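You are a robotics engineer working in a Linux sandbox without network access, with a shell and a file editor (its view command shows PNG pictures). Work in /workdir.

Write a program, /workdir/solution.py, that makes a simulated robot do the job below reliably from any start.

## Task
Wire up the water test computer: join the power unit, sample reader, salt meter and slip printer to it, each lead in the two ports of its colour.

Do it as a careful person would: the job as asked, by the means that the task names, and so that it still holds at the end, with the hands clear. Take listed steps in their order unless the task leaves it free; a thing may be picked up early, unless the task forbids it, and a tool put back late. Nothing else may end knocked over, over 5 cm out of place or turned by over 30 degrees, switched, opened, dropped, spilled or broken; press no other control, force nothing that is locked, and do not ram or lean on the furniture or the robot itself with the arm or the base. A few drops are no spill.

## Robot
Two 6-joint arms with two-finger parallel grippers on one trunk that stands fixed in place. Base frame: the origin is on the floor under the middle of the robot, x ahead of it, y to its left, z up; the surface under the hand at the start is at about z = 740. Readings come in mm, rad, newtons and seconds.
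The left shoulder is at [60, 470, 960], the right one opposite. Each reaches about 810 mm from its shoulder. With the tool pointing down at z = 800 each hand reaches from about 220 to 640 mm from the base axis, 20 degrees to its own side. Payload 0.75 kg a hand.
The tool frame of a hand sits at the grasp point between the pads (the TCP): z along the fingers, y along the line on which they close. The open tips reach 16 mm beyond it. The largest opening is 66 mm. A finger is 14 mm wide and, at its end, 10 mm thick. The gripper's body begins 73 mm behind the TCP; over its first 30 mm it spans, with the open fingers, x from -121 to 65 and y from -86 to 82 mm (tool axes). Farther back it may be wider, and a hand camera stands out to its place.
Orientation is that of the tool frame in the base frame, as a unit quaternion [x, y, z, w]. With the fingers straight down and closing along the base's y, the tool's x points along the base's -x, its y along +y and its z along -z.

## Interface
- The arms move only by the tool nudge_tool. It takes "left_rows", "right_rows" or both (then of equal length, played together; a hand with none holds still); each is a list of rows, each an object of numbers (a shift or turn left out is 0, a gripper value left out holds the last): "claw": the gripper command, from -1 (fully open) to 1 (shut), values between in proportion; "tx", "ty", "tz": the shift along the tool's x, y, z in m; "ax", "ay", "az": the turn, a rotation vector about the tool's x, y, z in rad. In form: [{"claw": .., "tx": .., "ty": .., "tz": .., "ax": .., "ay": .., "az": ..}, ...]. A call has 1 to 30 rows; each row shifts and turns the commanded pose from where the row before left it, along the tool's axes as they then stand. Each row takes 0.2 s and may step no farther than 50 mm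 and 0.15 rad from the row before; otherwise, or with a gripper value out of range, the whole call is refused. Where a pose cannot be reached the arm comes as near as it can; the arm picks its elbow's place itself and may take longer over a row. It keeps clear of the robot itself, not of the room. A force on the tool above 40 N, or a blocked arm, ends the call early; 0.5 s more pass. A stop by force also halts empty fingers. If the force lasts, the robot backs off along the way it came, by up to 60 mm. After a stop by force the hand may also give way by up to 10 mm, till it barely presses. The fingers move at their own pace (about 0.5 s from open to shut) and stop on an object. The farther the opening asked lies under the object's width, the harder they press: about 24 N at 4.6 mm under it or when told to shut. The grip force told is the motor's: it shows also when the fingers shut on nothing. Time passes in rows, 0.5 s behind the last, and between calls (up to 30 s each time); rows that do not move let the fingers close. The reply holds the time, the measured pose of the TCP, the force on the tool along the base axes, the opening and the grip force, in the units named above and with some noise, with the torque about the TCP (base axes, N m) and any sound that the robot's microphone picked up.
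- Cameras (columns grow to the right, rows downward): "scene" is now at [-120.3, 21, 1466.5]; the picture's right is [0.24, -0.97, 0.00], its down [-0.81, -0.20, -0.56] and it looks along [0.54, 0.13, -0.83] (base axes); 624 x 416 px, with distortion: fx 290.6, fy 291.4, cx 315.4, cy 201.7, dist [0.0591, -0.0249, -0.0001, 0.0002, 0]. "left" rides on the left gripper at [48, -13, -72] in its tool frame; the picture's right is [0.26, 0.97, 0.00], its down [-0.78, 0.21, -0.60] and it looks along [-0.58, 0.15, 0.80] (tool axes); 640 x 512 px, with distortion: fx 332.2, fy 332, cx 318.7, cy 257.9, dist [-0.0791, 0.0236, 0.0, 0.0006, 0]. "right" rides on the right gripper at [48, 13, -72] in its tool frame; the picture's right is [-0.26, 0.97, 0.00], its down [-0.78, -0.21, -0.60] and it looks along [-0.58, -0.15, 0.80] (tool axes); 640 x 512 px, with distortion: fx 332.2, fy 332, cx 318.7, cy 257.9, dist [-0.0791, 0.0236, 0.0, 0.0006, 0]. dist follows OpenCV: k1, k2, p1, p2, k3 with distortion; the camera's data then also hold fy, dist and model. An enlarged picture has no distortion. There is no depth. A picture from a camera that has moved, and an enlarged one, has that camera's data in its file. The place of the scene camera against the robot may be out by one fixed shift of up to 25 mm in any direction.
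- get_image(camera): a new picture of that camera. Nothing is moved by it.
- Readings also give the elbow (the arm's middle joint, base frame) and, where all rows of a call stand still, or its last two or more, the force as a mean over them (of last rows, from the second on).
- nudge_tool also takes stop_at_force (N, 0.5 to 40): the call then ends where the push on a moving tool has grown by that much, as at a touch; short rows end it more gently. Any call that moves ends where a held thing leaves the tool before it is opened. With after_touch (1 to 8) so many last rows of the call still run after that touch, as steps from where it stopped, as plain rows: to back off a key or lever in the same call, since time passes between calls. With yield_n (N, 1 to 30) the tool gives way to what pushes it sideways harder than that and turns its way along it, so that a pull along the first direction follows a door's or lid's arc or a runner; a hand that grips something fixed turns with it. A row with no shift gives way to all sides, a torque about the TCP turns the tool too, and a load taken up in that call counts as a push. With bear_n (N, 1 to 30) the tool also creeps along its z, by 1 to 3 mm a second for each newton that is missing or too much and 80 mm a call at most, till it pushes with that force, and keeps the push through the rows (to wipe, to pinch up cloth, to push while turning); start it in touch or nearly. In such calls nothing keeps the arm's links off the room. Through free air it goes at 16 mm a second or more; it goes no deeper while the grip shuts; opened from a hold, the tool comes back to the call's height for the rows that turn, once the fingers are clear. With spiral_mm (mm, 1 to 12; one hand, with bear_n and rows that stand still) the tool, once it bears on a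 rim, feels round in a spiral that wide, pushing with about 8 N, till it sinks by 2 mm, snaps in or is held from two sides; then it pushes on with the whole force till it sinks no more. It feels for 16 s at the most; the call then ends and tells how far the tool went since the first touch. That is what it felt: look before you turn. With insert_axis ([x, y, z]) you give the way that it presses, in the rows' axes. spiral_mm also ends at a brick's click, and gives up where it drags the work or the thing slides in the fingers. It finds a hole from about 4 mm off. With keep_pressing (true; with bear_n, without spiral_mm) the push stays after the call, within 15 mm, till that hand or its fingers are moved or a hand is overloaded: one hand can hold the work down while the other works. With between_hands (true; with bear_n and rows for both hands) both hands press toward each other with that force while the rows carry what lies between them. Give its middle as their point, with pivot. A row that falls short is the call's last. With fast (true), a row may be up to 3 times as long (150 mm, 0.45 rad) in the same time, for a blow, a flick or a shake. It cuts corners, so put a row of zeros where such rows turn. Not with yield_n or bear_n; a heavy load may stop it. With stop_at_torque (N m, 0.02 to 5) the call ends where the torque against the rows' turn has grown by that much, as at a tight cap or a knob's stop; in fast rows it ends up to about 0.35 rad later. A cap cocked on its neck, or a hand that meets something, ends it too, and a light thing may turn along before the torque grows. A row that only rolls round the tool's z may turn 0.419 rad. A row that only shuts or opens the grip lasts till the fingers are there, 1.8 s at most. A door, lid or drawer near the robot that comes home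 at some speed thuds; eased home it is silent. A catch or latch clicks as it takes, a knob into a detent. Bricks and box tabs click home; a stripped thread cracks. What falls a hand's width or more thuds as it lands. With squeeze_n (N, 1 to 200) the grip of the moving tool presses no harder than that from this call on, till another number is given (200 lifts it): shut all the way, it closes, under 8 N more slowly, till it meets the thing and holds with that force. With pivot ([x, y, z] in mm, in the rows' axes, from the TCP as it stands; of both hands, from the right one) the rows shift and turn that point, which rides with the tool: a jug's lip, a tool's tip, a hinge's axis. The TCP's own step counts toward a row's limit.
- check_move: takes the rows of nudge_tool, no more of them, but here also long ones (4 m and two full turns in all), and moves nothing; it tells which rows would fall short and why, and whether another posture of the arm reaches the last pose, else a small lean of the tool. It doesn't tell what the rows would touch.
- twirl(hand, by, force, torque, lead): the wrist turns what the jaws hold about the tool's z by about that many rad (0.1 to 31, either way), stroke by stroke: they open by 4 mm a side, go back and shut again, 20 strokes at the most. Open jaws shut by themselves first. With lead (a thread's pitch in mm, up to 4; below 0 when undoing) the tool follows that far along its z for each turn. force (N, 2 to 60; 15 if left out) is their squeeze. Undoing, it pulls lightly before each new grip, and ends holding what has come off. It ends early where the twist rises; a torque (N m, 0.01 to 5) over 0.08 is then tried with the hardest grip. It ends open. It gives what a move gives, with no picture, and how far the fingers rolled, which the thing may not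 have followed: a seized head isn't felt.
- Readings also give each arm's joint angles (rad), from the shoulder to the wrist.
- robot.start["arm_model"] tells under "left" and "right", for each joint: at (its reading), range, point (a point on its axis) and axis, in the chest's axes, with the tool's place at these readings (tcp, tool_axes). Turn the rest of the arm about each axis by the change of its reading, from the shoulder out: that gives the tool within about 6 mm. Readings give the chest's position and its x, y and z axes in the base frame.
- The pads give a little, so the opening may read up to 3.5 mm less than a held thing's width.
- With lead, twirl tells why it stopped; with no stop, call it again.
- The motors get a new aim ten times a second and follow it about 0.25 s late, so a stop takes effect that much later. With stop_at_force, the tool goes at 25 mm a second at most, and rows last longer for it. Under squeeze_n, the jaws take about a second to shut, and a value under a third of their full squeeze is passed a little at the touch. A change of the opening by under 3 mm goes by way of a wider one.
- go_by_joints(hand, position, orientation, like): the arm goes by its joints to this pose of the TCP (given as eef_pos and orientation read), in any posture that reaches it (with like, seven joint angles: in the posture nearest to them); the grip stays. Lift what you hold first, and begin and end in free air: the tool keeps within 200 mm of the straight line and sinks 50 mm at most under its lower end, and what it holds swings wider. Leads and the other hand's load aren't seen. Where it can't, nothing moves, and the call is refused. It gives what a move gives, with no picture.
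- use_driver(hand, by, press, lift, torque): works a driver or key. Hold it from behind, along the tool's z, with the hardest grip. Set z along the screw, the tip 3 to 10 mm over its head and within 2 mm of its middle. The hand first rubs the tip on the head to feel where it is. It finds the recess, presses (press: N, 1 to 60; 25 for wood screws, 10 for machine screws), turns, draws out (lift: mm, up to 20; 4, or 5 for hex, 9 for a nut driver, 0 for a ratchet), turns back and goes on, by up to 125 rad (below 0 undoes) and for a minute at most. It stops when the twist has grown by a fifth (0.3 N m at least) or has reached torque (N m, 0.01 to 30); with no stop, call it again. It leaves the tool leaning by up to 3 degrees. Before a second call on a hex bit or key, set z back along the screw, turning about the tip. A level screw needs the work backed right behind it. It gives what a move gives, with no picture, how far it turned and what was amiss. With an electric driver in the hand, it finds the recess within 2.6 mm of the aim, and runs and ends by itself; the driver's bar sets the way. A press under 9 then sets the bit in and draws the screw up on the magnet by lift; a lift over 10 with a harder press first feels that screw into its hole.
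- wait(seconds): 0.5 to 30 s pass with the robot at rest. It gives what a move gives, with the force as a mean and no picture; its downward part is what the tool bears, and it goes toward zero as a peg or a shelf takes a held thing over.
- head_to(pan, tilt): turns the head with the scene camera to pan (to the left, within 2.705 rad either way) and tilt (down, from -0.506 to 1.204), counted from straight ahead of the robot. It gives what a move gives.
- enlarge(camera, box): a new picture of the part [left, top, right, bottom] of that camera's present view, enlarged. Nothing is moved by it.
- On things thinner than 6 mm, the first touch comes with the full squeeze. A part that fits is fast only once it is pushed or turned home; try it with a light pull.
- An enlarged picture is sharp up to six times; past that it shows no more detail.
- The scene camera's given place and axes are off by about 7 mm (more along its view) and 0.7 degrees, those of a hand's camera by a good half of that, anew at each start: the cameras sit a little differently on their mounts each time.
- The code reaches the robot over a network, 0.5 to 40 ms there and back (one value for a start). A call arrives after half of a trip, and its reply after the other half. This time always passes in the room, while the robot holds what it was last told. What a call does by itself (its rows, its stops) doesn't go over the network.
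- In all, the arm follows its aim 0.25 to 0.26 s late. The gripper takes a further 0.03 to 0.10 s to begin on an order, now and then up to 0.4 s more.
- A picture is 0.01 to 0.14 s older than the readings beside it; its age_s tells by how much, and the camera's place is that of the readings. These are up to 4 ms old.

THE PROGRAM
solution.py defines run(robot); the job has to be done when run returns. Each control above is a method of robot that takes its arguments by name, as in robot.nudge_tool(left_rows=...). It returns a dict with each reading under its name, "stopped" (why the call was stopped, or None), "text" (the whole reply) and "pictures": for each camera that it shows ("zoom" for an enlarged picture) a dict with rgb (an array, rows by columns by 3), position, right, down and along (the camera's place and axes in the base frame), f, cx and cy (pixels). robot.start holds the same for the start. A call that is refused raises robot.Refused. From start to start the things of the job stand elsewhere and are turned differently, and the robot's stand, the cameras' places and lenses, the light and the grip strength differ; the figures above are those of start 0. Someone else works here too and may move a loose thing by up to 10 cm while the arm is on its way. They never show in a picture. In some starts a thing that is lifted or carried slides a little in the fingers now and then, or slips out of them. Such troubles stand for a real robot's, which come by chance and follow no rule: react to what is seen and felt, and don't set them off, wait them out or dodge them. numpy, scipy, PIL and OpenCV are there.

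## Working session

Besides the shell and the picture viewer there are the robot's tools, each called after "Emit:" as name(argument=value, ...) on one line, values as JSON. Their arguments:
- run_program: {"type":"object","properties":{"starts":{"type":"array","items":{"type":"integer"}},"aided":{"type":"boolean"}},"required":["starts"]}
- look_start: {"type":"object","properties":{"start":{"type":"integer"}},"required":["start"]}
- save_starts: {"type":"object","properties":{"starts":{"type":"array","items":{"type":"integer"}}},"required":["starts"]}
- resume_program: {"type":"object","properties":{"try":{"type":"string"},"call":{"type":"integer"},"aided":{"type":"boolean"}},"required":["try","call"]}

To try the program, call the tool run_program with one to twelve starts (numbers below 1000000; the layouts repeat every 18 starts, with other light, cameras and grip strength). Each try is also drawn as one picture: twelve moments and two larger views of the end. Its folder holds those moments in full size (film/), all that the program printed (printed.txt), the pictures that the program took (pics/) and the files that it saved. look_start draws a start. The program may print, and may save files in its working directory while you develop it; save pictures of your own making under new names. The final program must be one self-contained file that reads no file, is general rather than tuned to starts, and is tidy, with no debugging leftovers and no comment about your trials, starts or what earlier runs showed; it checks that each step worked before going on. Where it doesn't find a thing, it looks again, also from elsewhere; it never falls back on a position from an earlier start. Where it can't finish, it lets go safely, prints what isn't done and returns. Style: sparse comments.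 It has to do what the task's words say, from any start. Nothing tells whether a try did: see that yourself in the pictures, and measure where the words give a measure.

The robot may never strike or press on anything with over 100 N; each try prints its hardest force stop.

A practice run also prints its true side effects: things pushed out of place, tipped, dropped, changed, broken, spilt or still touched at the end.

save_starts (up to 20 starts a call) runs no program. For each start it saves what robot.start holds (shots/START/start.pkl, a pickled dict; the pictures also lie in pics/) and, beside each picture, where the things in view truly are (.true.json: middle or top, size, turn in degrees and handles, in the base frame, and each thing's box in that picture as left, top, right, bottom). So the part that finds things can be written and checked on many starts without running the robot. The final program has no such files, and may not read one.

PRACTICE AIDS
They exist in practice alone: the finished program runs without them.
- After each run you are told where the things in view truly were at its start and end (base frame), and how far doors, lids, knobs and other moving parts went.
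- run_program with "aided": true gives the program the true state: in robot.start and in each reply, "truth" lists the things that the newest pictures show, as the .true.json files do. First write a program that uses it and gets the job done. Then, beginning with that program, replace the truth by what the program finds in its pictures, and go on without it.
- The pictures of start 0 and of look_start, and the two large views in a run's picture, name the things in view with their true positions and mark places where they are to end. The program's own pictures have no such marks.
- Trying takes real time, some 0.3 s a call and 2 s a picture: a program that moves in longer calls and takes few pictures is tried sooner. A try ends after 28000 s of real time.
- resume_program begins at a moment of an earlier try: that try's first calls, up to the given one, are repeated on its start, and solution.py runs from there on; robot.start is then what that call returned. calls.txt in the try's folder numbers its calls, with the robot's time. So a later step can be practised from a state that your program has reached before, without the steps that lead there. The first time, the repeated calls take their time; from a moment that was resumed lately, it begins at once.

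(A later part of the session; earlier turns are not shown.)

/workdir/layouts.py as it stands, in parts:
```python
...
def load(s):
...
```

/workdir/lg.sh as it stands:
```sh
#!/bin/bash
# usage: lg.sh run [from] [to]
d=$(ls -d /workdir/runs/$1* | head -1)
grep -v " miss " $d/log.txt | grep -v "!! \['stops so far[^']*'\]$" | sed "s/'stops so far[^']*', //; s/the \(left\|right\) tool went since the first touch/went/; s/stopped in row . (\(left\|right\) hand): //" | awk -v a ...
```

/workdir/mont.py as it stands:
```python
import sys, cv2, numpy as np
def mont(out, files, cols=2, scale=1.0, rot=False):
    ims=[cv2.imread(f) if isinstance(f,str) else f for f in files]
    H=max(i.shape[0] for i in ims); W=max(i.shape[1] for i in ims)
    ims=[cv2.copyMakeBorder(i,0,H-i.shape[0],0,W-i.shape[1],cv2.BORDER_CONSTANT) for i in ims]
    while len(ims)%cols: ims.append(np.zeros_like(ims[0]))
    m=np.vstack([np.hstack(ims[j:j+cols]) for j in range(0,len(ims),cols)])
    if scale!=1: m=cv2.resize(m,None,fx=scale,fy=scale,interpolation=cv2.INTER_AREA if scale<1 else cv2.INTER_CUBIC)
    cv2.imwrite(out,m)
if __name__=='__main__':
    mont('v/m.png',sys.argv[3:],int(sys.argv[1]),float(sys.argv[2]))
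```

View /workdir/v/m.png

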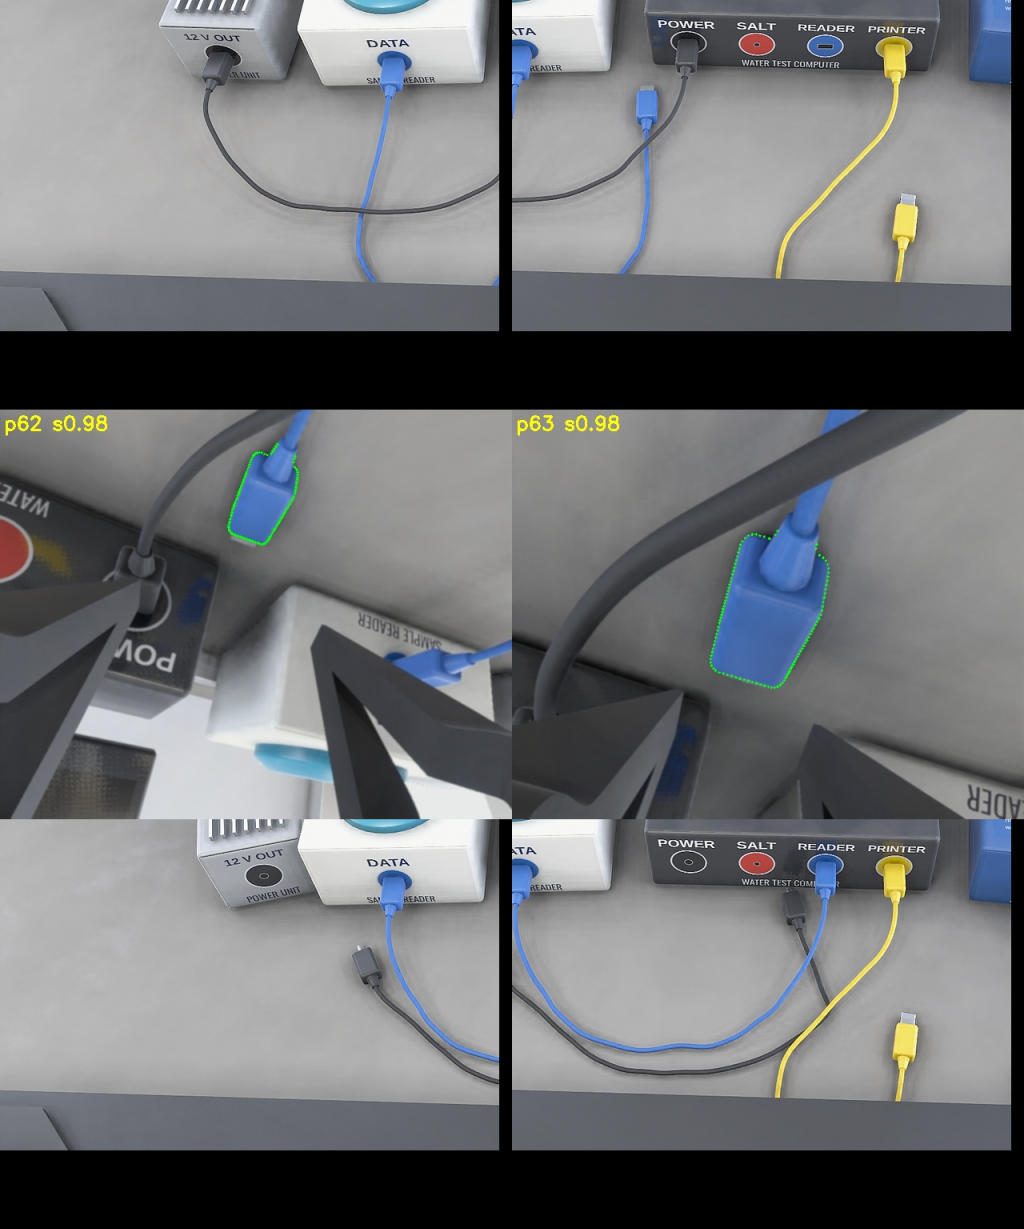

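```bash
cd /workdir && for s in 37 48; do echo == $s; W=150 ./lg.sh 018_start$s | grep -E "plan|Trouble|BACK|TOW|TOPPLE|inspect|MOVED|CAME|!!|grip" | grep -v "heard: snap'" | sed 's/ \[[-0-9. ]*\] \[[-0-9. ]*\]$//; s/(the readings are from after the stop)//' | cut -c1-130; done
```

```text
== 37
#35 p4 plan the blue port of the sample reader <372 507 747 y-9> left tilt 14.00 cost 0.24 spot None
#42 p6 grip -1.00 0 17.20
#66 p12 plan the red port of the salt meter <374 -260 747 y-3> right tilt 26.00 cost 0.35 spot None
#74 p14 grip -1.00 0 17.00
#103 p20 plan the black port of the computer <392 28 747 y9> left tilt 20.00 cost 0.04 spot None
#111 p22 grip -1.00 0 17.30
#140 p29 plan the black port of the power unit <364 183 747 y-59> left tilt 14.00 cost 0.13 spot None
#147 p31 grip -1.00 0 16.90
#170 p37 BACK OUT
#186 p41 BACK OUT
#201 p45 BACK OUT
#217 p49 BACK OUT
Trouble: the plug did not snap into the black port of the power unit.
#230 p49 plan the black port of the power unit <346 488 747 y102> left tilt -14.00 cost 15.21 spot <298 534 747 y89>
#237 p51 grip -1.00 0 0.10
#246 p53 !! ['the force on the tool passed its limit at 40 N ']
#249 p53 grip -7.00 0 0.20
#258 p55 grip 5.00 0 0.00
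#258 p55 TOW
Trouble: the black plug lies otherwise than it seemed.
Trouble: no arm reaches the black plug.
#272 p56 plan the yellow port of the computer <369 74 747 y-18> left tilt 32.00 cost 2.17 spot None
#279 p58 grip -1.00 0 17.30
#294 p64 !! ['the force on the tool passed its limit at 40 N ']
#307 p64 plan the blue port of the computer <353 343 747 y-15> left tilt 14.00 cost 0.81 spot None
#315 p66 !! ['the force on the tool passed its limit at 47 N ']
#318 p66 grip -1.00 0 17.80
#337 p72 !! ['the force on the tool passed its limit at 40 N ']
#339 p72 !! ['the force on the tool passed its limit at 40 N ']
#340 p72 !! ['the force on the tool passed its limit at 40 N ']
#340 p72 BACK OUT
Trouble: the plug slipped out of the fingers.
#370 p80 plan the blue port of the computer <423 106 747 y-21> left tilt 20.00 cost 0.04 spot None
#379 p83 grip -23.00 0 0.10
#388 p85 grip -15.00 0 17.20
#388 p85 TOW
#398 p87 grip -5.00 0 17.20
#400 p87 !! ['heard: pop']
#427 p93 plan the red port of the computer <384 -109 747 y-21> right tilt 26.00 cost 7.34 spot <352 -6 747 y0>
#435 p95 grip -13.00 0 17.30
#435 p95 TOW
#445 p97 grip -1.00 0 17.20
#465 p101 plan the red port of the computer <331 -61 747 y-24> left tilt 26.00 cost 0.34 spot None
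#473 p103 grip -7.00 0 0.00
#483 p105 grip 5.00 0 16.80
#483 p105 TOW
#494 p107 grip 5.00 0 16.90
#518 p113 CAME OUT the black port of the computer
#529 p117 plan the black port of the computer <365 -405 747 y15> right tilt 14.00 cost 11.07 spot <298 12 747 y36>
Trouble: no black plug lies where it was seen.
#548 p123 plan the black port of the computer <284 -407 747 y0> right tilt 0.00 cost 10.40 spot <280 12 747 y36>
Trouble: no black plug lies where it was seen.
#567 p129 plan the black port of the computer <306 229 747 y132> left tilt -14.00 cost 13.20 spot <334 444 747 y89>
#575 p131 grip -1.00 0 18.10
#585 p133 grip -7.00 -6 18.00
#594 p135 grip 5.00 0 0.10
#594 p135 TOW
Trouble: no black plug lies where it was seen.
#616 p141 plan the yellow port of the slip printer <296 -95 747 y-24> right tilt 20.00 cost 0.04 spot None
#623 p143 grip -1.00 0 17.00
#660 p153 plan the black port of the power unit <330 240 747 y119> left tilt -0.00 cost 14.49 spot <334 426 747 y89>
#667 p155 grip -7.00 0 0.20
#677 p157 grip 5.00 0 0.00
#686 p159 grip -1.00 0 17.20
#706 p163 plan the black port of the power unit <346 416 747 y102> left tilt -14.00 cost 19.57 spot <298 444 747 y89>
#713 p165 grip -1.00 0 10.90
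#713 p165 TOW
Trouble: the black plug lies otherwise than it seemed.
Trouble: no arm reaches the black plug.
#747 p174 plan the black port of the computer <422 283 747 y-15> left tilt 26.00 cost 8.66 spot None
#756 p177 grip -7.00 0 17.00
Trouble: no arm reaches the black plug.
Trouble: no arm reaches the black plug.
Trouble: no arm reaches the black plug.
Trouble: no arm reaches the black plug.
Trouble: no arm reaches the black plug.
Trouble: no arm reaches the black plug.
#808 p185 inspect the yellow port of the computer gap -0.25 0.94 41 0.71
#810 p186 inspect the blue port of the computer gap -0.50 0.99 50 0.69
#812 p187 inspect the red port of the computer gap -0.57 0.99 47 0.74
#814 p188 inspect the black port of the computer gap -0.33 0.97 52 0.38
#816 p189 inspect the blue port of the sample reader gap -0.67 1.00 41 0.70
#820 p190 inspect the red port of the salt meter gap 0.53 0.99 46 0.66
#822 p191 inspect the yellow port of the slip printer gap 0.57 0.98 39 0.50
== 48
#40 p4 plan the red port of the salt meter <424 -317 747 y9> right tilt 20.00 cost 0.88 spot None
#47 p6 grip -1.00 0 16.80
#73 p12 plan the black port of the computer <340 -1 747 y-33> left tilt 32.00 cost 2.93 spot None
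#80 p14 grip -1.00 0 16.60
#99 p22 !! ['the force on the tool passed its limit at 40 N ']
#107 p22 plan the blue port of the sample reader <333 246 747 y0> left tilt 20.00 cost 0.04 spot None
#114 p24 grip -1.00 0 16.70
#140 p30 plan the black port of the power unit <428 120 747 y-36> left tilt 20.00 cost 0.30 spot None
#147 p32 grip -1.00 0 16.90
#172 p38 plan the yellow port of the computer <413 -83 747 y-15> right tilt 20.00 cost 0.04 spot None
#179 p40 grip -1.00 0 16.70
#206 p46 plan the blue port of the computer <381 121 747 y-27> left tilt 14.00 cost 7.41 spot <388 12 747 y-18>
#213 p48 grip -1.00 0 17.00
#223 p48 plan the blue port of the computer <392 19 747 y-24> right tilt 26.00 cost 3.56 spot None
#231 p50 grip -1.00 0 16.60
#255 p56 plan the red port of the computer <399 -168 747 y6> right tilt 32.00 cost 4.64 spot None
#262 p58 grip -1.00 0 16.80
#279 p64 !! ['the force on the tool passed its limit at 40 N ']
#288 p64 plan the yellow port of the slip printer <379 -227 747 y-33> right tilt 20.00 cost 0.05 spot None
#295 p66 grip 5.00 0 17.40
#295 p66 TOW
#305 p68 grip -7.00 0 16.70
#305 p68 TOW
#316 p70 !! ['the force on the tool passed its limit at 57 N ']
#319 p70 !! ['the force on the tool passed its limit at 40 N ']
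#319 p70 grip 5.00 0 21.90
#319 p70 TOW
#330 p72 grip 5.00 0 16.90
#358 p79 inspect the black port of the computer gap -0.77 0.97 52 0.42
#360 p80 inspect the blue port of the sample reader gap -0.70 1.00 45 0.63
#362 p81 inspect the black port of the power unit gap -0.74 1.00 48 0.37
#366 p82 inspect the red port of the computer gap -0.74 1.00 51 0.71
#368 p83 inspect the blue port of the computer gap -0.65 1.00 51 0.68
#370 p84 inspect the yellow port of the computer gap 0.39 0.99 40 0.62
Trouble: the red port of the salt meter is not where it was.
#377 p87 inspect the yellow port of the slip printer gap -0.52 0.99 41 0.43
#384 p88 inspect the black port of the computer gap -0.13 0.99 52 0.43
#386 p89 inspect the blue port of the sample reader gap -0.68 0.97 45 0.64
#388 p90 inspect the black port of the power unit gap -0.87 1.00 47 0.37
#392 p91 inspect the red port of the computer gap -0.81 1.00 51 0.71
#394 p92 inspect the blue port of the computer gap -0.64 1.00 51 0.69
#396 p93 inspect the yellow port of the computer gap 0.34 1.00 40 0.61
#398 p94 inspect the red port of the salt meter gap 0.66 0.49 48 0.71
#400 p95 inspect the yellow port of the slip printer gap -0.36 0.99 40 0.49
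```

```bash
cd /workdir && W=170 ./lg.sh 018_start37 140 226 | grep -v held | cut -c1-140; python3 - <<'E'
import pickle,cv2,numpy as np
from mont import mont
d='runs/018_start37/dbg/'
mont('v/m.png',[d+'%03d.jpg'%i for i in (30,32,33,34,35,36,37,40,41)],3,0.6)
E
```

```text
#140 p29 plan the black port of the power unit <364 183 747 y-59> left tilt 14.00 cost 0.13 spot None
#142 p30 plug black 0.80 0.36 [-6.9 -1.4 6.9 -0.9 -0.6 1.3]
#144 p31 plug2 [-1.6 -1.6 -1.7 -1.1 0.3 1.9] 0.40 clutter (22, 28, 17, 17, 10, 2, 1, 1, 1, 0, 0, 0, 0, 0)
#147 p31 grip -1.00 0 16.90
#150 p33 port [-3.9 -2.8 -0.9 -0.0 0.9 -4.3] 0.94 85
#152 p34 near [-1.0 1.3 -1.3 -0.0 0.4 0.3] 0.93 84 tip [-23.2 -0.4 -1.2 -0.2 0.2 0.0]
#154 p35 near [-0.1 0.1 0.2 -0.0 0.5 -0.4] 0.94 68 tip [-9.0 -1.6 -1.4 -0.3 -0.7 0.6]
#156 p36 near [-0.7 0.4 0.6 0.0 -0.0 -0.3] 0.94 42 tip [-0.4 0.3 -0.9 0.2 0.3 -0.0]
#157 p36 enter [3.3 0.2 -0.0] [-11.4 -0.5 1.6]
#158 p36 enter [4.7 0.4 -0.8] [-14.2 -0.2 3.8]
#159 p36 enter [5.4 0.4 -1.7] [-15.4 0.7 3.2]
#160 p36 enter [7.2 0.1 -3.3] [-12.7 -0.4 7.4]
#161 p37 near [0.3 0.1 0.1 -0.0 -0.3 0.1] 1.00 38 tip [7.0 -0.0 -3.5 -0.3 0.5 -0.0]
#162 p37 seat [7.3 -0.2 -6.6] [-19.1 0.6 5.8] False
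#163 p37 seat [8.1 -0.1 -8.9] [-19.6 1.6 8.1] False
#164 p37 seat [9.1 -0.3 -11.5] [-21.1 -0.5 9.8] False
#165 p37 seat [9.8 -0.3 -14.1] [-22.1 0.7 11.2] False
#166 p37 seat [10.6 -0.4 -16.9] [-25.0 1.5 12.7] False
#167 p37 seat [11.4 -0.5 -20.1] [-26.7 0.3 13.8] False
#168 p37 seat [12.6 -0.4 -24.0] [-26.7 2.2 14.1] False
#169 p37 seat [13.8 -0.4 -28.5] [-25.5 0.7 13.0] False
#170 p37 seat [15.3 -0.7 -31.6] [-29.5 1.5 19.9] False
#170 p37 BACK OUT
#173 p38 near [0.1 -0.9 -1.2 0.0 0.6 0.4] 0.00 70 tip [-22.4 3.0 0.8 -0.2 -0.7 -0.5]
#175 p39 near [-0.9 -0.7 -0.0 0.0 -0.2 -0.2] 0.41 54 tip [-6.7 0.4 0.7 0.3 0.1 0.3]
#177 p40 near [-0.7 1.6 -0.5 -0.0 -0.1 -0.0] 0.29 48 tip [-0.8 -2.8 1.6 -0.1 0.1 0.0]
#178 p40 enter [3.5 0.8 -0.9] [-11.9 -1.8 1.7]
#179 p40 enter [7.2 1.1 -1.8] [-11.9 0.6 1.3]
#180 p41 near [-0.0 1.6 1.0 0.0 0.0 0.1] 0.32 40 tip [7.2 -0.5 -2.7 -0.2 -0.1 0.0]
#181 p41 seat [11.8 1.7 -3.7] [-11.4 0.4 2.2] False
#182 p41 seat [13.1 1.7 -7.1] [-15.3 -0.3 4.4] False
#183 p41 seat [13.3 1.9 -11.7] [-19.2 0.1 5.7] False
#184 p41 seat [13.5 1.8 -15.8] [-20.3 0.7 7.3] False
#185 p41 seat [14.1 1.4 -19.8] [-17.6 -1.9 7.8] False
#186 p41 seat [15.2 1.2 -23.8] [-19.0 2.0 7.1] False
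#186 p41 BACK OUT
#189 p42 near [0.9 -0.9 -1.1 -0.0 0.8 0.0] 0.77 73 tip [-22.2 0.6 0.5 -0.0 -0.7 -0.0]
#191 p43 near [-0.2 1.0 0.4 0.0 -0.1 0.4] 0.40 67 tip [-9.2 -1.2 0.1 -0.1 0.1 -0.3]
#193 p44 near [-1.4 3.1 -0.7 0.0 -0.1 0.0] 0.27 49 tip [0.0 -2.9 0.6 -0.1 0.1 0.1]
#194 p44 enter [4.7 0.6 0.7] [-12.1 1.3 2.0]
#195 p44 enter [8.7 -0.0 0.6] [-11.4 1.3 1.6]
#196 p45 near [0.6 3.3 1.0 0.0 0.1 -0.1] 0.00 27 tip [8.1 -3.3 -0.3 -0.0 -0.1 0.1]
#197 p45 seat [13.4 0.2 0.5] [-11.7 0.5 2.2] False
#198 p45 seat [13.4 -0.2 -1.2] [-18.8 1.2 3.8] False
#199 p45 seat [13.6 -0.3 -4.6] [-20.9 0.8 6.1] False
#200 p45 seat [14.6 -0.3 -8.7] [-21.6 1.7 7.3] False
#201 p45 seat [15.3 -0.4 -13.6] [-23.7 1.5 7.0] False
#201 p45 BACK OUT
#204 p46 near [0.0 0.1 -0.4 -0.0 0.4 0.1] 0.69 72 tip [-21.4 0.8 1.0 -0.0 -0.8 -0.0]
#206 p47 near [-0.2 0.8 0.7 -0.0 -0.2 0.3] 0.48 67 tip [-8.1 -1.4 -1.1 0.3 0.5 -0.7]
#208 p48 near [-0.5 1.1 1.2 -0.0 -0.1 0.3] 0.39 53 tip [-0.4 -1.4 -1.7 -0.2 0.4 -0.2]
#209 p48 enter [4.4 0.1 0.5] [-12.0 -0.2 2.6]
#210 p48 enter [7.9 0.6 0.2] [-11.2 0.7 3.4]
#211 p49 near [-0.5 4.1 0.8 0.0 -0.1 -0.1] 0.00 26 tip [8.5 -3.5 -0.6 -0.1 0.1 0.0]
#212 p49 seat [12.9 0.6 0.7] [-11.6 1.1 2.3] False
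#213 p49 seat [14.8 1.1 -0.3] [-16.6 0.0 2.5] False
#214 p49 seat [14.5 1.0 -2.2] [-19.0 1.6 7.0] False
#215 p49 seat [14.9 1.1 -4.9] [-21.1 0.9 7.5] False
#216 p49 seat [14.9 1.2 -8.0] [-21.6 0.8 7.3] False
#217 p49 seat [15.4 0.9 -11.2] [-23.1 0.9 8.2] False
#217 p49 BACK OUT
Trouble: the plug did not snap into the black port of the power unit.
```

View /workdir/v/m.png

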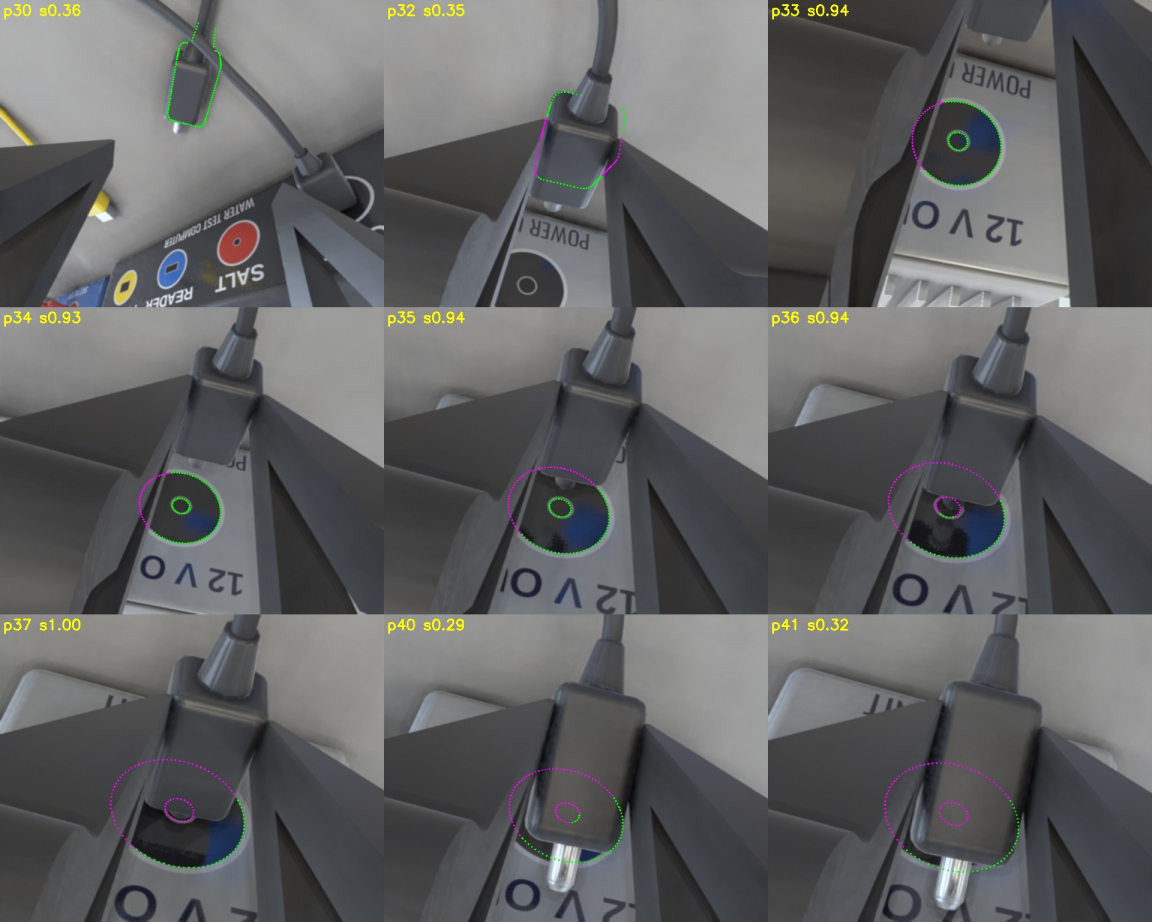

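```bash
cd /workdir && cat src/b_vision.py
```

```text
class View:
    """An enlarged (undistorted) picture, white-balanced, with the camera's pose."""

    def __init__(self, picture, camera=None):
        self.f = picture["f"]
        self.centre = np.array([picture["cx"], picture["cy"]])
        self.given = pose(picture["position"], Rotation.from_matrix(
            np.column_stack([picture["right"], picture["down"], picture["along"]])).as_matrix())
        self.camera = self.given if camera is None else camera
        rgb = cv2.GaussianBlur(picture["rgb"].astype(np.float32), (0, 0), 1.0)
        sample = rgb[::4, ::4].reshape(-1, 3) + 1
        sample = sample[sample.mean(1) > np.percentile(sample.mean(1), 30)]
        chroma = np.log(sample[:, ::2] / sample[:, 1:2])
        cast = np.median(chroma, 0)
        for width in (0.3, 0.15, 0.1):
            near = np.linalg.norm(chroma - cast, axis=1) < width
            cast = np.median(chroma[near], 0) if near.any() else cast
        self.rgb = rgb / np.exp([cast[0], 0, cast[1]]).astype(np.float32)
        self.grey = self.rgb.mean(2)
        self.size = np.array(self.grey.shape[::-1])
        self.hidden = np.zeros(self.grey.shape, np.uint8)

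    def project(self, points):
        c = apply(inv(self.camera), points)
        return c[..., :2] / np.maximum(c[..., 2:], 1) * self.f + self.centre

    def scale(self, points):
        """Pixels per mm at these points."""
        return self.f / np.maximum(apply(inv(self.camera), points)[..., 2], 1)

    def ray(self, pixels):
        flat = (np.asarray(pixels, float) - self.centre) / self.f
        return np.concatenate([flat, np.ones_like(flat[..., :1])], -1) @ self.camera[:3, :3].T

    def at_height(self, pixels, z):
        ray, eye = self.ray(pixels), self.camera[:3, 3]
        return eye + ray * (z - eye[2]) / np.minimum(ray[..., 2:], -1e-3)

    def shows(self, pixels):
        inside = np.all((pixels > 3) & (pixels < self.size - 4), -1)
        return inside & (sample_at(self.hidden, pixels) == 0)

    def hide_fingers(self, tool, width):
        for side in (-1, 1):
            c = finger(side, width)
            pixels = self.project(apply(tool, np.vstack([c[:4], c[:4] + 1.5 * (c[4:] - c[:4])])))
            cv2.fillConvexPoly(self.hidden, cv2.convexHull(pixels.astype(np.int32)), 255)
        margin = int(1.0 * self.scale(tool[:3, 3])) | 1
        self.hidden = cv2.dilate(self.hidden, np.ones((margin, margin), np.uint8))

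    def hide_plug(self, T, colour):
        for solid in plug_solids(self, T, colour):
            outline = cv2.convexHull(self.project(apply(T, solid)).astype(np.int32))
            cv2.fillConvexPoly(self.hidden, outline, 255)
            cv2.polylines(self.hidden, [outline], True, 255, int(1.6 * self.scale(T[:3, 3])) + 1)

    def tint(self, colour):
        """An image that is high on that colour and falls off at its edge."""
        r, g, b = np.moveaxis(self.rgb, -1, 0)
        if colour == "black":
            return -self.grey
        return {"red": r - np.maximum(g, b), "blue": b - np.maximum(r, g) / 2 - r / 2,
                "yellow": np.minimum(r, g) - b}[colour]

    def likeness(self, colour, dark=0.69):
        """From 0 to 1, how much each pixel looks like a lead of that colour."""
        if colour != "black":
            return np.clip((self.tint(colour) / (self.rgb.max(2) + 15) - 0.12) / 0.2, 0, 1)
        small = cv2.resize(self.grey, None, fx=0.125, fy=0.125, interpolation=cv2.INTER_AREA)
        span = int(np.clip(self.scale(self.at_height(self.size / 2, TABLE)) * 6, 5, 41)) | 1
        ground = ndimage.grey_closing(np.pad(small, span), span)[span:-span, span:-span]
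        ground = cv2.resize(ndimage.grey_erosion(ground, 3), tuple(self.size), interpolation=cv2.INTER_LINEAR)
        dull = np.clip((0.35 - np.ptp(self.rgb, axis=2) / (self.rgb.max(2) + 15)) / 0.1, 0, 1)
        return np.clip((dark - self.grey / (ground + 1)) / 0.14, 0, 1) * dull


def sample_at(image, pixels):
    pixels = np.asarray(pixels)
    return ndimage.map_coordinates(image, [pixels[..., 1], pixels[..., 0]], order=1, mode="nearest")


def finger(side, width):
    return (FINGER + [0, width / 2, 0]) * [1, side, 1]


def find_edges(image, pixels, normals, reach):
    """Offset along each normal to where the image falls most steeply, and by how much it falls."""
    steps = np.arange(-np.ceil(reach) - 2, np.ceil(reach) + 2.1, 0.5)
    profile = sample_at(image, pixels[:, None] + steps[None, :, None] * normals[:, None])
    fall, steps = profile[:, :-6] - profile[:, 6:], steps[3:-3]
    best = np.argmax((fall * np.exp(-0.5 * (steps / (1.2 * reach)) ** 2))[:, 1:-1], 1) + 1
    rows = np.arange(len(best))
    for _ in range(3):
        climb = (fall[rows, best + 1] > fall[rows, best]).astype(int) - (fall[rows, best - 1] > fall[rows, best])
        best = np.clip(best + climb, 1, len(steps) - 2)
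    a, b, c = (fall[rows, best + k] for k in (-1, 0, 1))
    peak = (b >= a) & (b >= c)
    return steps[best] + np.clip(0.25 * (c - a) / np.maximum(2 * b - a - c, 1e-6), -0.5, 0.5), b * peak


class Fit:
    """A pose moved till a model's outlines lie on the picture's edges.

    parts holds (view, image, outline); outline(view, pose) gives model points and their outward
    image normals. prior is the expected pose, spread its doubt in mm and degrees along its own axes.
    """

    def __init__(self, start, parts, spread, reaches=(3, 2, 1.2, 0.8, 0.5, 0.5), prior=None):
        prior = start if prior is None else prior
        pull = 1 / np.r_[spread[:3], np.radians(spread[3:])]
        self.pose, self.count, self.support, self.doubt = start, 0, 0.0, np.array(spread, float)
        for reach in reaches:
            slopes, gaps, weights = (np.concatenate(x) for x in zip(*(self.measure(*p, reach) for p in parts)))
            if len(gaps) < 8:
                self.count, self.support = 0, 0.0
                return
            off, step = to_vector(inv(prior) @ self.pose), np.zeros(6)
            for tolerance in reach * np.array([0.6, 0.4, 0.3, 0.2, 0.2]):
                w = weights / (1 + ((gaps - slopes @ step) / tolerance) ** 2) ** 2 / (0.1 + 0.3 * reach) ** 2
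                system = slopes.T @ (slopes * w[:, None]) + np.diag(pull ** 2)
                step = np.linalg.solve(system, slopes.T @ (w * gaps) - pull ** 2 * off)
            self.pose = self.pose @ from_vector(step)
        self.count = len(gaps)
        self.support = float(np.mean((weights > 0.25) * np.exp(-0.5 * ((gaps - slopes @ step) / 0.25) ** 2)))
        self.doubt = np.sqrt(np.diag(np.linalg.inv(system))) * np.repeat([1, np.degrees(1)], 3)

    def measure(self, view, image, outline, reach):
        points, normals = outline(view, self.pose)
        seen = view.shows(view.project(apply(self.pose, points)))
        points, normals = points[seen], normals[seen]
        if len(points) < 3:
            return np.zeros((0, 6)), np.zeros(0), np.zeros(0)
        pixels = view.project(apply(self.pose, points))
        scale = view.scale(apply(self.pose, points).mean(0))
        offsets, strengths = find_edges(image, pixels, normals, max(reach * scale, 1.5))
        moved = [view.project(apply(self.pose @ from_vector(1e-4 * e), points)) - pixels for e in np.eye(6)]
        slopes = np.column_stack([np.sum(m * normals, 1) for m in moved]) / 1e-4
        weights = np.clip(strengths / max(0.5 * np.percentile(strengths, 70), 6), 0, 1) ** 2
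        weights *= view.shows(pixels + offsets[:, None] * normals)
        return slopes / scale, offsets / scale, weights


def along_edges(view, T, edges, inside, spacing=1.0):
    """Points along straight model edges, with image normals that point away from the point inside."""
    points, normals = [], []
    for a, b in edges:
        count = max(1, int(round(np.linalg.norm(b - a) / spacing)))
        pa, pb, pc = view.project(apply(T, [a, b, inside]))
        normal = unit((pb - pa)[::-1] * [1, -1])
        points.append(a + (b - a) * (np.arange(count)[:, None] + 0.5) / count)
        normals.append(np.tile(normal * np.sign(normal @ (pa - pc)), (count, 1)))
    return np.vstack(points), np.vstack(normals)


def finger_outline(width):
    def outline(view, T):
        found = []
        for side in (-1, 1):
            c = finger(side, width)
            edges = [(c[0], c[2]), (c[1], c[1] + 0.6 * (c[5] - c[1])), (c[2], c[2] + 0.6 * (c[6] - c[2]))]
            if side * inv(T)[1] @ view.camera[:, 3] < width / 2 - 3:
                edges.append((c[0], c[1]))
            found.append(along_edges(view, T, edges, c[[0, 1, 2, 5, 6]].mean(0)))
        return tuple(np.vstack(x) for x in zip(*found))
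    return outline


def plug_solids(view, T, colour):
    """Point clouds whose hulls are the body, the boot, the lead's first stretch and the pin."""
    eye = unit(apply(inv(T), view.camera[:3, 3]))
    across = unit(np.cross(eye, [0.8, 0.6, 0]))
    ball = ring(12) @ np.array([across, np.cross(eye, across)]) * BODY_ROUND
    body = (corners(BODY - BODY_ROUND)[:, None] + ball).reshape(-1, 3)
    boot, lead = (np.vstack([np.column_stack([np.full(12, x), ring(12) * r]) for x, r in ends])
                  for ends in (BOOT, ((BOOT[1][0], 3.5), (-45, 4.0))))
    length, wide, high = PIN[colour]
    return body, boot, lead, corners((length / 2, wide, high)) + [BODY[0] + length / 2, 0, 0]


def hull(pixels):
    return cv2.convexHull(pixels.astype(np.float32), returnPoints=False).ravel()


def plug_outline(colour):
    def outline(view, T):
        solids = plug_solids(view, T, colour)
        pixels = [view.project(apply(T, s)) for s in solids]
        orders = [hull(p) for p in pixels]
        margin = 0.6 * view.scale(T[:3, 3])
        from_front = apply(inv(T), view.camera[:3, 3])[0] > BODY[0]
        found = []
        for k in (0, 1):
            loop = solids[k][orders[k]]
            edges = [(a, b) for a, b in zip(loop, np.roll(loop, 1, 0)) if np.linalg.norm(a - b) > 0.5]
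            points, normals = along_edges(view, T, edges, loop.mean(0))
            keep = np.ones(len(points), bool)
            for other in (1 - k, 2, 3)[:2 + from_front]:
                shape = pixels[other][orders[other]].astype(np.float32)
                keep &= [cv2.pointPolygonTest(shape, tuple(p), True) < -margin
                         for p in view.project(apply(T, points))]
            found.append((points[keep], normals[keep]))
        return tuple(np.vstack(x) for x in zip(*found))
    return outline


def oval_outline(wide, high, count):
    def outline(view, T):
        points = np.column_stack([np.zeros(count), ring(count) * [wide, high]])
        pixels = view.project(apply(T, points))
        normals = unit((np.roll(pixels, 1, 0) - np.roll(pixels, -1, 0))[:, ::-1] * [1, -1])
        return points, normals * np.sign(np.sum(normals * (pixels - pixels.mean(0)), 1))[:, None]
    return outline


def hole_outline(colour):
    wide, high = HOLE[colour]
    if colour not in FLAT_PINS:
        return oval_outline(wide, high, 24)
    edges = [(np.array([0, -wide + 0.7, s * high]), np.array([0, wide - 0.7, s * high])) for s in (-1, 1)]
    edges += [(np.array([0, s * wide, -high + 0.7]), np.array([0, s * wide, high - 0.7])) for s in (-1, 1)]
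    return lambda view, T: along_edges(view, T, edges, np.zeros(3), 0.5)


def slide(T, parts, offsets):
    """Of the pose shifted by each of these offsets, the one whose outlines meet the most edge."""
    score = np.zeros(len(offsets))
    for view, image, outline in parts:
        points, normals = outline(view, T)
        blur = max(0.4 * view.scale(T[:3, 3]), 1)
        soft = cv2.GaussianBlur(image, (0, 0), blur)
        slopes = [cv2.Sobel(soft, cv2.CV_32F, *d, scale=blur / 8) for d in ((1, 0), (0, 1))]
        pixels = view.project(apply(T, points)[None] + offsets[:, None])
        seen = view.shows(pixels)
        gx, gy = (sample_at(s, pixels) for s in slopes)
        fall = -(gx * normals[:, 0] + gy * normals[:, 1])
        score += np.sum(seen * np.maximum(fall, 0) ** 3 / (gx ** 2 + gy ** 2 + 1) / (np.abs(fall) + 4), 1)
    return pose(offsets[np.argmax(score)]) @ T


def grid(*spans):
    """All offsets within (reach, step) along each axis."""
    axes = [np.arange(-int(reach / step), int(reach / step) + 1) * step for reach, step in spans]
    return np.stack(np.meshgrid(*axes), -1).reshape(-1, len(spans)).astype(float)


def fit_mount(shots):
    """The hand camera's true place in the tool frame, from (view, opening) pictures of the fingers."""
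    parts = [(view, -view.grey, finger_outline(width)) for view, width in shots]
    start = slide(np.eye(4), parts, grid((14, 1.4), (14, 1.4), (14, 1.4)))
    fit = Fit(start, parts, (10, 10, 10, 0.5, 0.5, 0.5), (2, 1.5, 1, 0.6, 0.5, 0.5), np.eye(4))
    return inv(fit.pose) @ shots[0][0].camera, fit.support


def plug_template(view, T, colour, zoom):
    """Weights round the plug's middle: positive on body, boot and lead, negative just outside."""
    size = int(44 * view.scale(T[:3, 3]) * zoom)
    middle = view.project(T[:3, 3])
    masks = np.zeros((5, 2 * size + 1, 2 * size + 1), np.uint8)
    core = corners((7, 1.3, 1.3)) + [BOOT[1][0] - 7, 0, 0]
    for mask, solid in zip(masks, (*plug_solids(view, T, colour), core)):
        pixels = (view.project(apply(T, solid)) - middle) * zoom + size
        cv2.fillConvexPoly(mask, cv2.convexHull(np.round(pixels * 8).astype(np.int32)), 1, shift=3)
    body, boot, lead, pin, core = masks > 0
    gap = cv2.distanceTransform((~(body | boot)).astype(np.uint8), cv2.DIST_L2, 3) * 44 / size
    rim = (gap > 1) & (gap < 6) & ~lead & ~(pin & (colour == "black"))
    parts = ((0.72, body), (0.16, boot & ~body), (0.12, core & ~body & ~boot), (-0.9, rim))
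    return sum(weight * mask / max(mask.sum(), 1) for weight, mask in parts).astype(np.float32)


def search_plugs(view, colour, allowed, guess=None):
    """Lying plugs of this colour at allowed places, as (score, pose), the best first."""
    height = TABLE + BODY[2] if guess is None else guess[2, 3]
    scale = view.scale(view.at_height(view.size / 2, height) if guess is None else guess[:3, 3])
    zoom = min(1.0, 1.2 / scale)
    small, unknown = (cv2.resize(image.astype(np.float32), None, fx=zoom, fy=zoom, interpolation=cv2.INTER_AREA)
                      for image in (view.likeness(colour) * (view.hidden == 0), view.hidden > 0))
    mass = cv2.GaussianBlur(small, (0, 0), 5 * scale * zoom)
    blob = mass - 0.6 * cv2.GaussianBlur(small, (0, 0), 16 * scale * zoom)
    peaks = np.argwhere((blob == ndimage.maximum_filter(blob, 11)) & (mass > 0.55))
    peaks = peaks[np.argsort(-blob[tuple(peaks.T)])][:, ::-1]
    places = view.at_height((peaks + 0.5) / zoom - 0.5, height)
    pad = int(150 * scale * zoom)
    padded = cv2.copyMakeBorder(small + 0.4 * unknown, pad, pad, pad, pad, cv2.BORDER_CONSTANT, value=0.4)

    def match(peak, place, yaw):
        template = plug_template(view, pose(place) @ turn(z=yaw), colour, zoom)
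        play = 12
        low, high = peak + pad - len(template) // 2 - play, peak + pad + len(template) // 2 + play + 1
        scores = cv2.matchTemplate(padded[low[1]:high[1], low[0]:high[0]], template, cv2.TM_CCORR)
        _, score, _, at = cv2.minMaxLoc(scores)
        if guess is not None and abs(wrap(yaw - heading(guess))) > 90:
            score -= 0.08
        return score, pose(view.at_height((peak + at - play + 0.5) / zoom - 0.5, height)) @ turn(z=yaw)

    found = []
    for peak, place in [c for c in zip(peaks, places) if allowed(c[1]) and view.scale(c[1]) < 2.4 * scale][:8]:
        rough = max((match(peak, place, yaw) for yaw in range(0, 360, 15)), key=lambda m: m[0])[1]
        found.append(max((match(peak, place, heading(rough) + d) for d in range(-9, 10, 3)), key=lambda m: m[0]))
    return distinct([f for f in found if f[0] > 0.4], 17)


def distinct(found, gap):
    kept = []
    for item in sorted(found, key=lambda f: -f[0]):
        if all(np.linalg.norm(item[1][:3, 3] - other[1][:3, 3]) > gap for other in kept):
            kept.append(item)
    return kept


def fit_plug(view, colour, guess, spread=(6, 6, 6, 4, 4, 10)):
    parts = [(view, view.tint(colour), plug_outline(colour))]
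    return Fit(guess, parts, spread, (4, 3, 2, 1.2, 0.8, 0.5, 0.5))


def fit_held(view, colour, guess, search=False):
    """The plug between the pads, where it can only have slid and pitched."""
    parts = [(view, view.tint(colour), plug_outline(colour))]
    spread, reaches = (3, 0.7, 3, 1, 4, 1), (3, 2, 1.2, 0.8, 0.5, 0.5)
    best = Fit(guess, parts, spread, reaches)
    if search and best.support < 0.75:
        offsets = grid((12, 1), (0, 1), (9, 1)) @ guess[:3, :3].T
        fits = [Fit(slide(guess @ turn(y=pitch), parts, offsets), parts, spread, reaches[1:]) for pitch in range(-30, 31, 10)]
        best = max([best] + fits, key=lambda fit: fit.support * min(fit.count, 50))
    return best


def lead_shadow(view, colour, plug):
    """For each point of AROUND a lying plug, whether this view leaves room for a lead there."""
    unseen = view.hidden > 0
    masks = {c: view.likeness(c, 0.58) for c in COLOURS}
    view.hide_plug(plug, colour)
    masks[colour] *= view.hidden == 0
    image = np.pad(np.maximum(np.max(list(masks.values()), 0), unseen), 1, constant_values=1)
    view.hidden = unseen.astype(np.uint8)
    return sample_at(image, view.project(apply(plug, AROUND)) + 1)


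def port_parts(view, colour):
    pale = -view.rgb.min(2)
    hole = pale if colour in ("black", "blue", "red") else -view.grey
    return [(view, pale, oval_outline(DISC, DISC, 90)), (view, hole, hole_outline(colour))]


def disc_likeness(view, colour):
    if colour != "black":
        return view.likeness(colour)
    dull = np.ptp(view.rgb, axis=2) < 0.3 * (view.rgb.max(2) + 15)
    return np.clip(2.2 - 3 * view.grey / np.percentile(view.grey, 85), 0, 1) * dull


def fit_port(view, colour, guess, reach, spread=(15, 15, 15, 5, 5, 6)):
    parts = port_parts(view, colour)
    sight = unit(guess[:3, 3] - view.camera[:3, 3])
    across = unit(np.cross(sight, [0, 0, 1]))
    offsets = grid((reach, 2.5), (reach, 1.0), (reach, 1.0)) @ [sight, across, np.cross(sight, across)]
    start = slide(guess, [(view, parts[0][1], oval_outline(DISC, DISC, 36))], offsets)
    rough = Fit(start, parts[:1], spread, (1.5, 1, 0.7), guess)
    fit = Fit(rough.pose, parts, spread, (0.8, 0.6, 0.5, 0.5), guess)
    within = view.project(apply(fit.pose, np.column_stack([np.zeros(48), ring(48) * 11])))
    within = within[view.shows(within)]
    if fit.count < 30 or len(within) < 8 or np.mean(sample_at(disc_likeness(view, colour), within)) < 0.5:
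        fit.support = 0.0
    return fit


def search_ports(view, colour):
    """Free ports of this colour on upright faces toward the robot, as (score, pose)."""
    height = TABLE + PORT_HEIGHT
    pale = view.rgb.min(2)
    inside = disc_likeness(view, colour)
    middle = view.at_height(view.size / 2, height)
    half = int(18 * view.scale(middle))

    def band(radius):
        mask = np.zeros((2 * half + 1, 2 * half + 1), np.float32)
        pixels = view.project(middle + np.column_stack([np.zeros(48), ring(48) * radius])) - view.project(middle)
        np.add.at(mask, tuple(np.clip(np.round(pixels + half).astype(int), 0, 2 * half).T[::-1]), 1 / 48)
        return mask

    response = cv2.filter2D(pale, -1, band(DISC + 0.7) - band(DISC - 3.5)) * cv2.filter2D(inside, -1, band(11))
    peaks = np.argwhere((response == ndimage.maximum_filter(response, half)) & (response > 5))
    found = []
    for peak in sorted(peaks, key=lambda p: -response[tuple(p)])[:8]:
        guess = pose(view.at_height(peak[::-1], height))
        fit = Fit(guess, [(view, -pale, oval_outline(DISC - 0.4, DISC - 0.4, 48))], (25, 25, 25, 1, 1, 3), (3, 2, 1.5))
        points = np.column_stack([np.zeros(48), ring(48)])
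        rim, within = (view.project(apply(fit.pose, points * r)) for r in (DISC + 0.6, DISC - 3.5))
        step = sample_at(pale, rim) - sample_at(pale, within)
        score = np.mean((step > max(0.35 * np.median(step), 12)) * sample_at(inside, within) * view.shows(rim))
        if score > 0.6:
            found.append((score + 0.2 * fit.support, pose(view.at_height(view.project(fit.pose[:3, 3]), height))))
    return found


def table_map(view, image):
    """The image as seen from straight above, on the points of MAP."""
    return cv2.remap((image * (view.hidden == 0)).astype(np.float32), view.project(MAP).astype(np.float32), None,
                     cv2.INTER_LINEAR)


def map_disc(width):
    return cv2.getStructuringElement(cv2.MORPH_ELLIPSE, (int(width / MAP_STEP) | 1,) * 2)


def search_crossings(view, allowed):
    """Where one lead lies over another, as (upper colour, lower colour, place)."""
    maps = {colour: table_map(view, view.likeness(colour)) for colour in COLOURS}
    bulky = cv2.dilate(np.max([cv2.erode(m, map_disc(13)) for m in maps.values()], 0), map_disc(30)) > 0.6
    maps["black"] *= 1 - cv2.dilate(np.max([maps[colour] for colour in COLOURS[1:]], 0), map_disc(7))
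    passes = {}
    for colour in COLOURS:
        thin = cv2.dilate(maps[colour] * allowed(MAP) * ~bulky, map_disc(4))
        passes[colour] = np.zeros(thin.shape, bool)
        for way, radii in itertools.product(ring(48)[:24], ((6, 9, 12, 15), (11, 14, 17, 20))):
            kernel = np.zeros((31, 31), np.uint8)
            kernel[tuple(np.round(15 + np.outer(np.r_[radii, np.negative(radii)], way) / MAP_STEP).astype(int).T)] = 1
            passes[colour] |= cv2.erode(thin, kernel, borderValue=0) > 0.7
    found = []
    for one, other in itertools.combinations(COLOURS, 2):
        hits = passes[one] & passes[other]
        labels, count = ndimage.label(cv2.dilate(hits.astype(np.uint8), map_disc(8)))
        for spot in (hits & (labels == k) for k in range(1, count + 1)):
            place = MAP[spot].mean(0)
            if spot.sum() < 4 or np.ptp(MAP[spot], axis=0).max() > 22:
                continue
            tint = table_map(view, view.tint(other)) * (np.linalg.norm(MAP - place, axis=-1) < 16)
            pieces = np.bincount(ndimage.label(tint > 0.55 * tint.max(), np.ones((3, 3)))[0].ravel())[1:]
            found.append((one, other, place) if np.sum(pieces > 3) > 1 else (other, one, place))
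    return found


def fit_seated(view, colour, guess, reach):
    """A port with a plug in it: the fits of the port's rim and of the plug."""
    hidden = view.hidden.copy()
    rim = [(view, -view.rgb.min(2), oval_outline(DISC - 0.2, DISC - 0.2, 72))]
    sight = unit(guess[:3, 3] - view.camera[:3, 3])
    across = unit(np.cross(sight, [0, 0, 1]))
    place = slide(guess, rim, grid((reach, 0.7), (reach, 0.7)) @ [across, np.cross(sight, across)])
    view.hide_plug(place @ shift(-BODY[0]), colour)
    port = Fit(place, rim, (6, 6, 6, 1, 1, 3), (1.5, 1, 0.8))
    view.hidden = hidden
    parts = [(view, view.tint(colour), plug_outline(colour))]
    place = slide(port.pose @ shift(-BODY[0] - 5), parts, grid((7, 0.5), (2, 0.5)) @ port.pose[:3, :2].T)
    return port, Fit(place, parts, (5, 0.7, 0.2, 1, 0.5, 4), (1.5, 1, 0.8))
```

```bash
cd /workdir && cat lib.py; W=170 ./lg.sh 018_start37 140 215 | grep held | cut -c1-120; python3 - <<'E'
import pickle,cv2,numpy as np
from mont import mont
d='runs/018_start37/dbg/'
def raw(n):
    p=pickle.load(open(d+'%03d.pkl'%n,'rb'))['pic']; return p['rgb'][...,::-1].copy()
mont('v/m.png',[d+'031.jpg',raw(32)],2,1.0)
E
```

```text
import glob, pickle
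for f in sorted(glob.glob('/workdir/src/[a-y]_*.py')): exec(open(f).read())
from mont import mont
def note(*a): pass
np.set_printoptions(suppress=True, linewidth=200, precision=2)
def draw(view,T,outlines,img=None,col=(0,255,0),gamma=0.75):
    if img is None: img=(255*(np.clip(view.rgb[...,::-1],0,255)/255)**gamma).astype(np.uint8).copy()
    for o in outlines:
        P,n=o(view,T); px=view.project(apply(T,P))
        for p,s in zip(px,view.shows(px)): cv2.circle(img,tuple(np.clip(p*4,-1e5,1e5).astype(int)),5,col if s else (255,0,255),-1,shift=2)
    return img
#149 p32 held [8.7 -0.1 -10.7 0.4 1.1 -1.3] 0.88 69
#152 p34 held [-0.0 0.0 0.1 0.0 -0.9 -0.0] 0.92 69 0.50
#154 p35 held [0.3 0.2 -0.4 0.0 -1.1 0.2] 0.88 67 0.43
#156 p36 held [0.2 0.2 -0.3 -0.0 -0.8 0.2] 0.80 68 0.37
#161 p37 held [0.1 0.1 0.4 -0.2 -1.6 0.3] 0.76 68 1.14
#173 p38 held [-1.4 0.1 7.8 -0.2 1.0 0.1] 0.53 55 7.51
#175 p39 held [9.3 0.7 11.1 -0.2 35.7 -0.3] 0.64 64 5.79
#177 p40 held [9.3 0.7 11.1 -0.2 35.7 -0.3] 0.64 65 5.77
#180 p41 held [9.4 0.6 11.2 -0.1 35.8 -0.3] 0.59 64 5.85
#189 p42 held [8.1 0.7 12.0 -0.2 35.9 -0.3] 0.70 61 4.32
#191 p43 held [8.1 0.7 12.0 -0.4 35.8 -0.2] 0.63 68 4.34
#193 p44 held [8.2 0.7 12.0 -0.4 35.9 -0.2] 0.63 68 4.39
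#196 p45 held [-0.7 0.2 7.1 -0.2 1.2 0.2] 0.56 56 6.56
#204 p46 held [-0.6 0.3 6.6 -0.3 1.4 0.3] 0.52 56 6.05
#206 p47 held [-3.3 -0.2 9.8 -0.2 8.0 0.2] 0.54 51 7.28
#208 p48 held [-0.5 0.3 6.5 -0.3 1.5 0.3] 0.54 57 5.90
#211 p49 held [-2.7 0.7 9.6 -0.5 -30.9 0.8] 0.53 75 23.31
```

View /workdir/v/m.png

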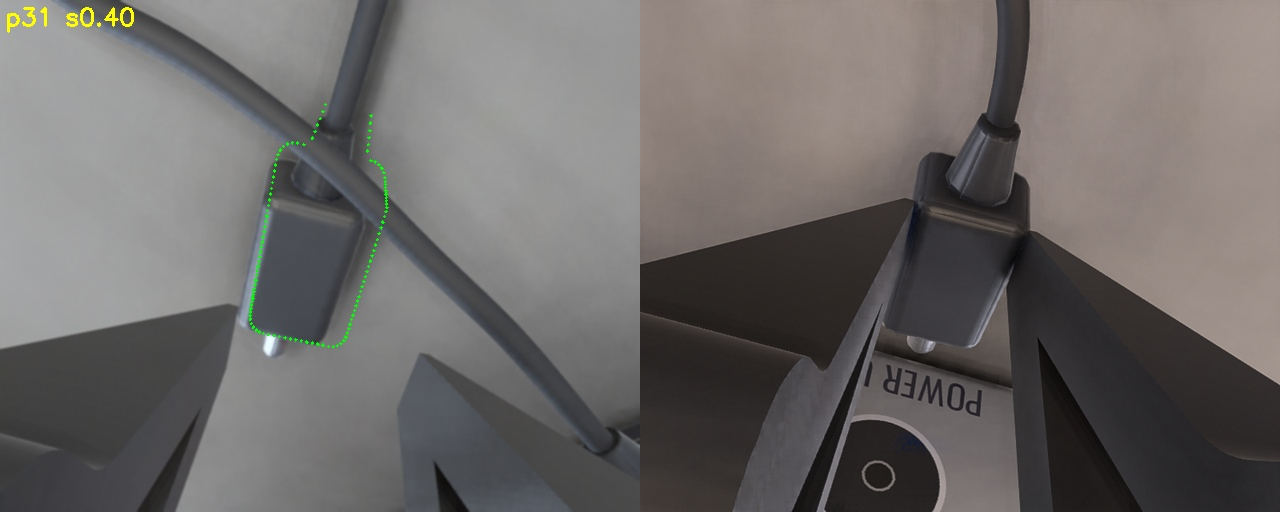

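```bash
cd /workdir && W=150 ./lg.sh 018_start37 226 272 | grep -E "plug|loose black|grip"| cut -c1-150; python3 - <<'E'
import pickle,cv2,numpy as np
from mont import mont
d='runs/018_start37/dbg/'
mont('v/m.png',[d+'%03d.jpg'%i for i in (50,51,52,53,54,56,128+2,131,133,154,158,164)],4,0.5)
E
```

```text
#229 p49 loose black ((0.87, <346 488 747 y102>), (0.55, <286 406 747 y-152>))
#232 p50 plug black 0.70 0.63 [5.4 12.1 8.1 7.7 -0.7 -0.1]
#234 p51 plug2 [0.0 0.0 0.0 0.4 -0.2 0.0] 0.52 clutter (28, 28, 26, 25, 7, 0, 2, 2, 2, 1, 0, 0, 0, 5)
#237 p51 grip -1.00 0 0.10
#241 p52 plug black 0.70 0.60 [-1.3 -5.7 0.9 0.5 0.6 2.4]
#243 p53 plug2 [0.0 0.0 0.0 -1.1 0.1 0.0] 0.57 clutter (12, 7, 6, 6, 0, 0, 0, 0, 0, 0, 0, 0, 0, 0)
#249 p53 grip -7.00 0 0.20
#253 p54 plug black 0.71 0.63 [-0.8 -0.3 1.3 -0.5 0.8 -1.8]
#255 p55 plug2 [0.0 0.0 0.0 -1.6 0.3 0.0] 0.54 clutter (7, 6, 6, 2, 0, 0, 0, 0, 0, 0, 0, 0, 0, 0)
#258 p55 grip 5.00 0 0.00
#263 p56 plug black 0.70 0.63 [-0.9 -14.2 -17.2 -5.2 2.2 -40.5]
Trouble: the black plug lies otherwise than it seemed.
#268 p56 loose black ((0.75, <390 464 742 y87>))
Trouble: no arm reaches the black plug.
#271 p56 loose black ((0.75, <390 464 742 y87>))
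```

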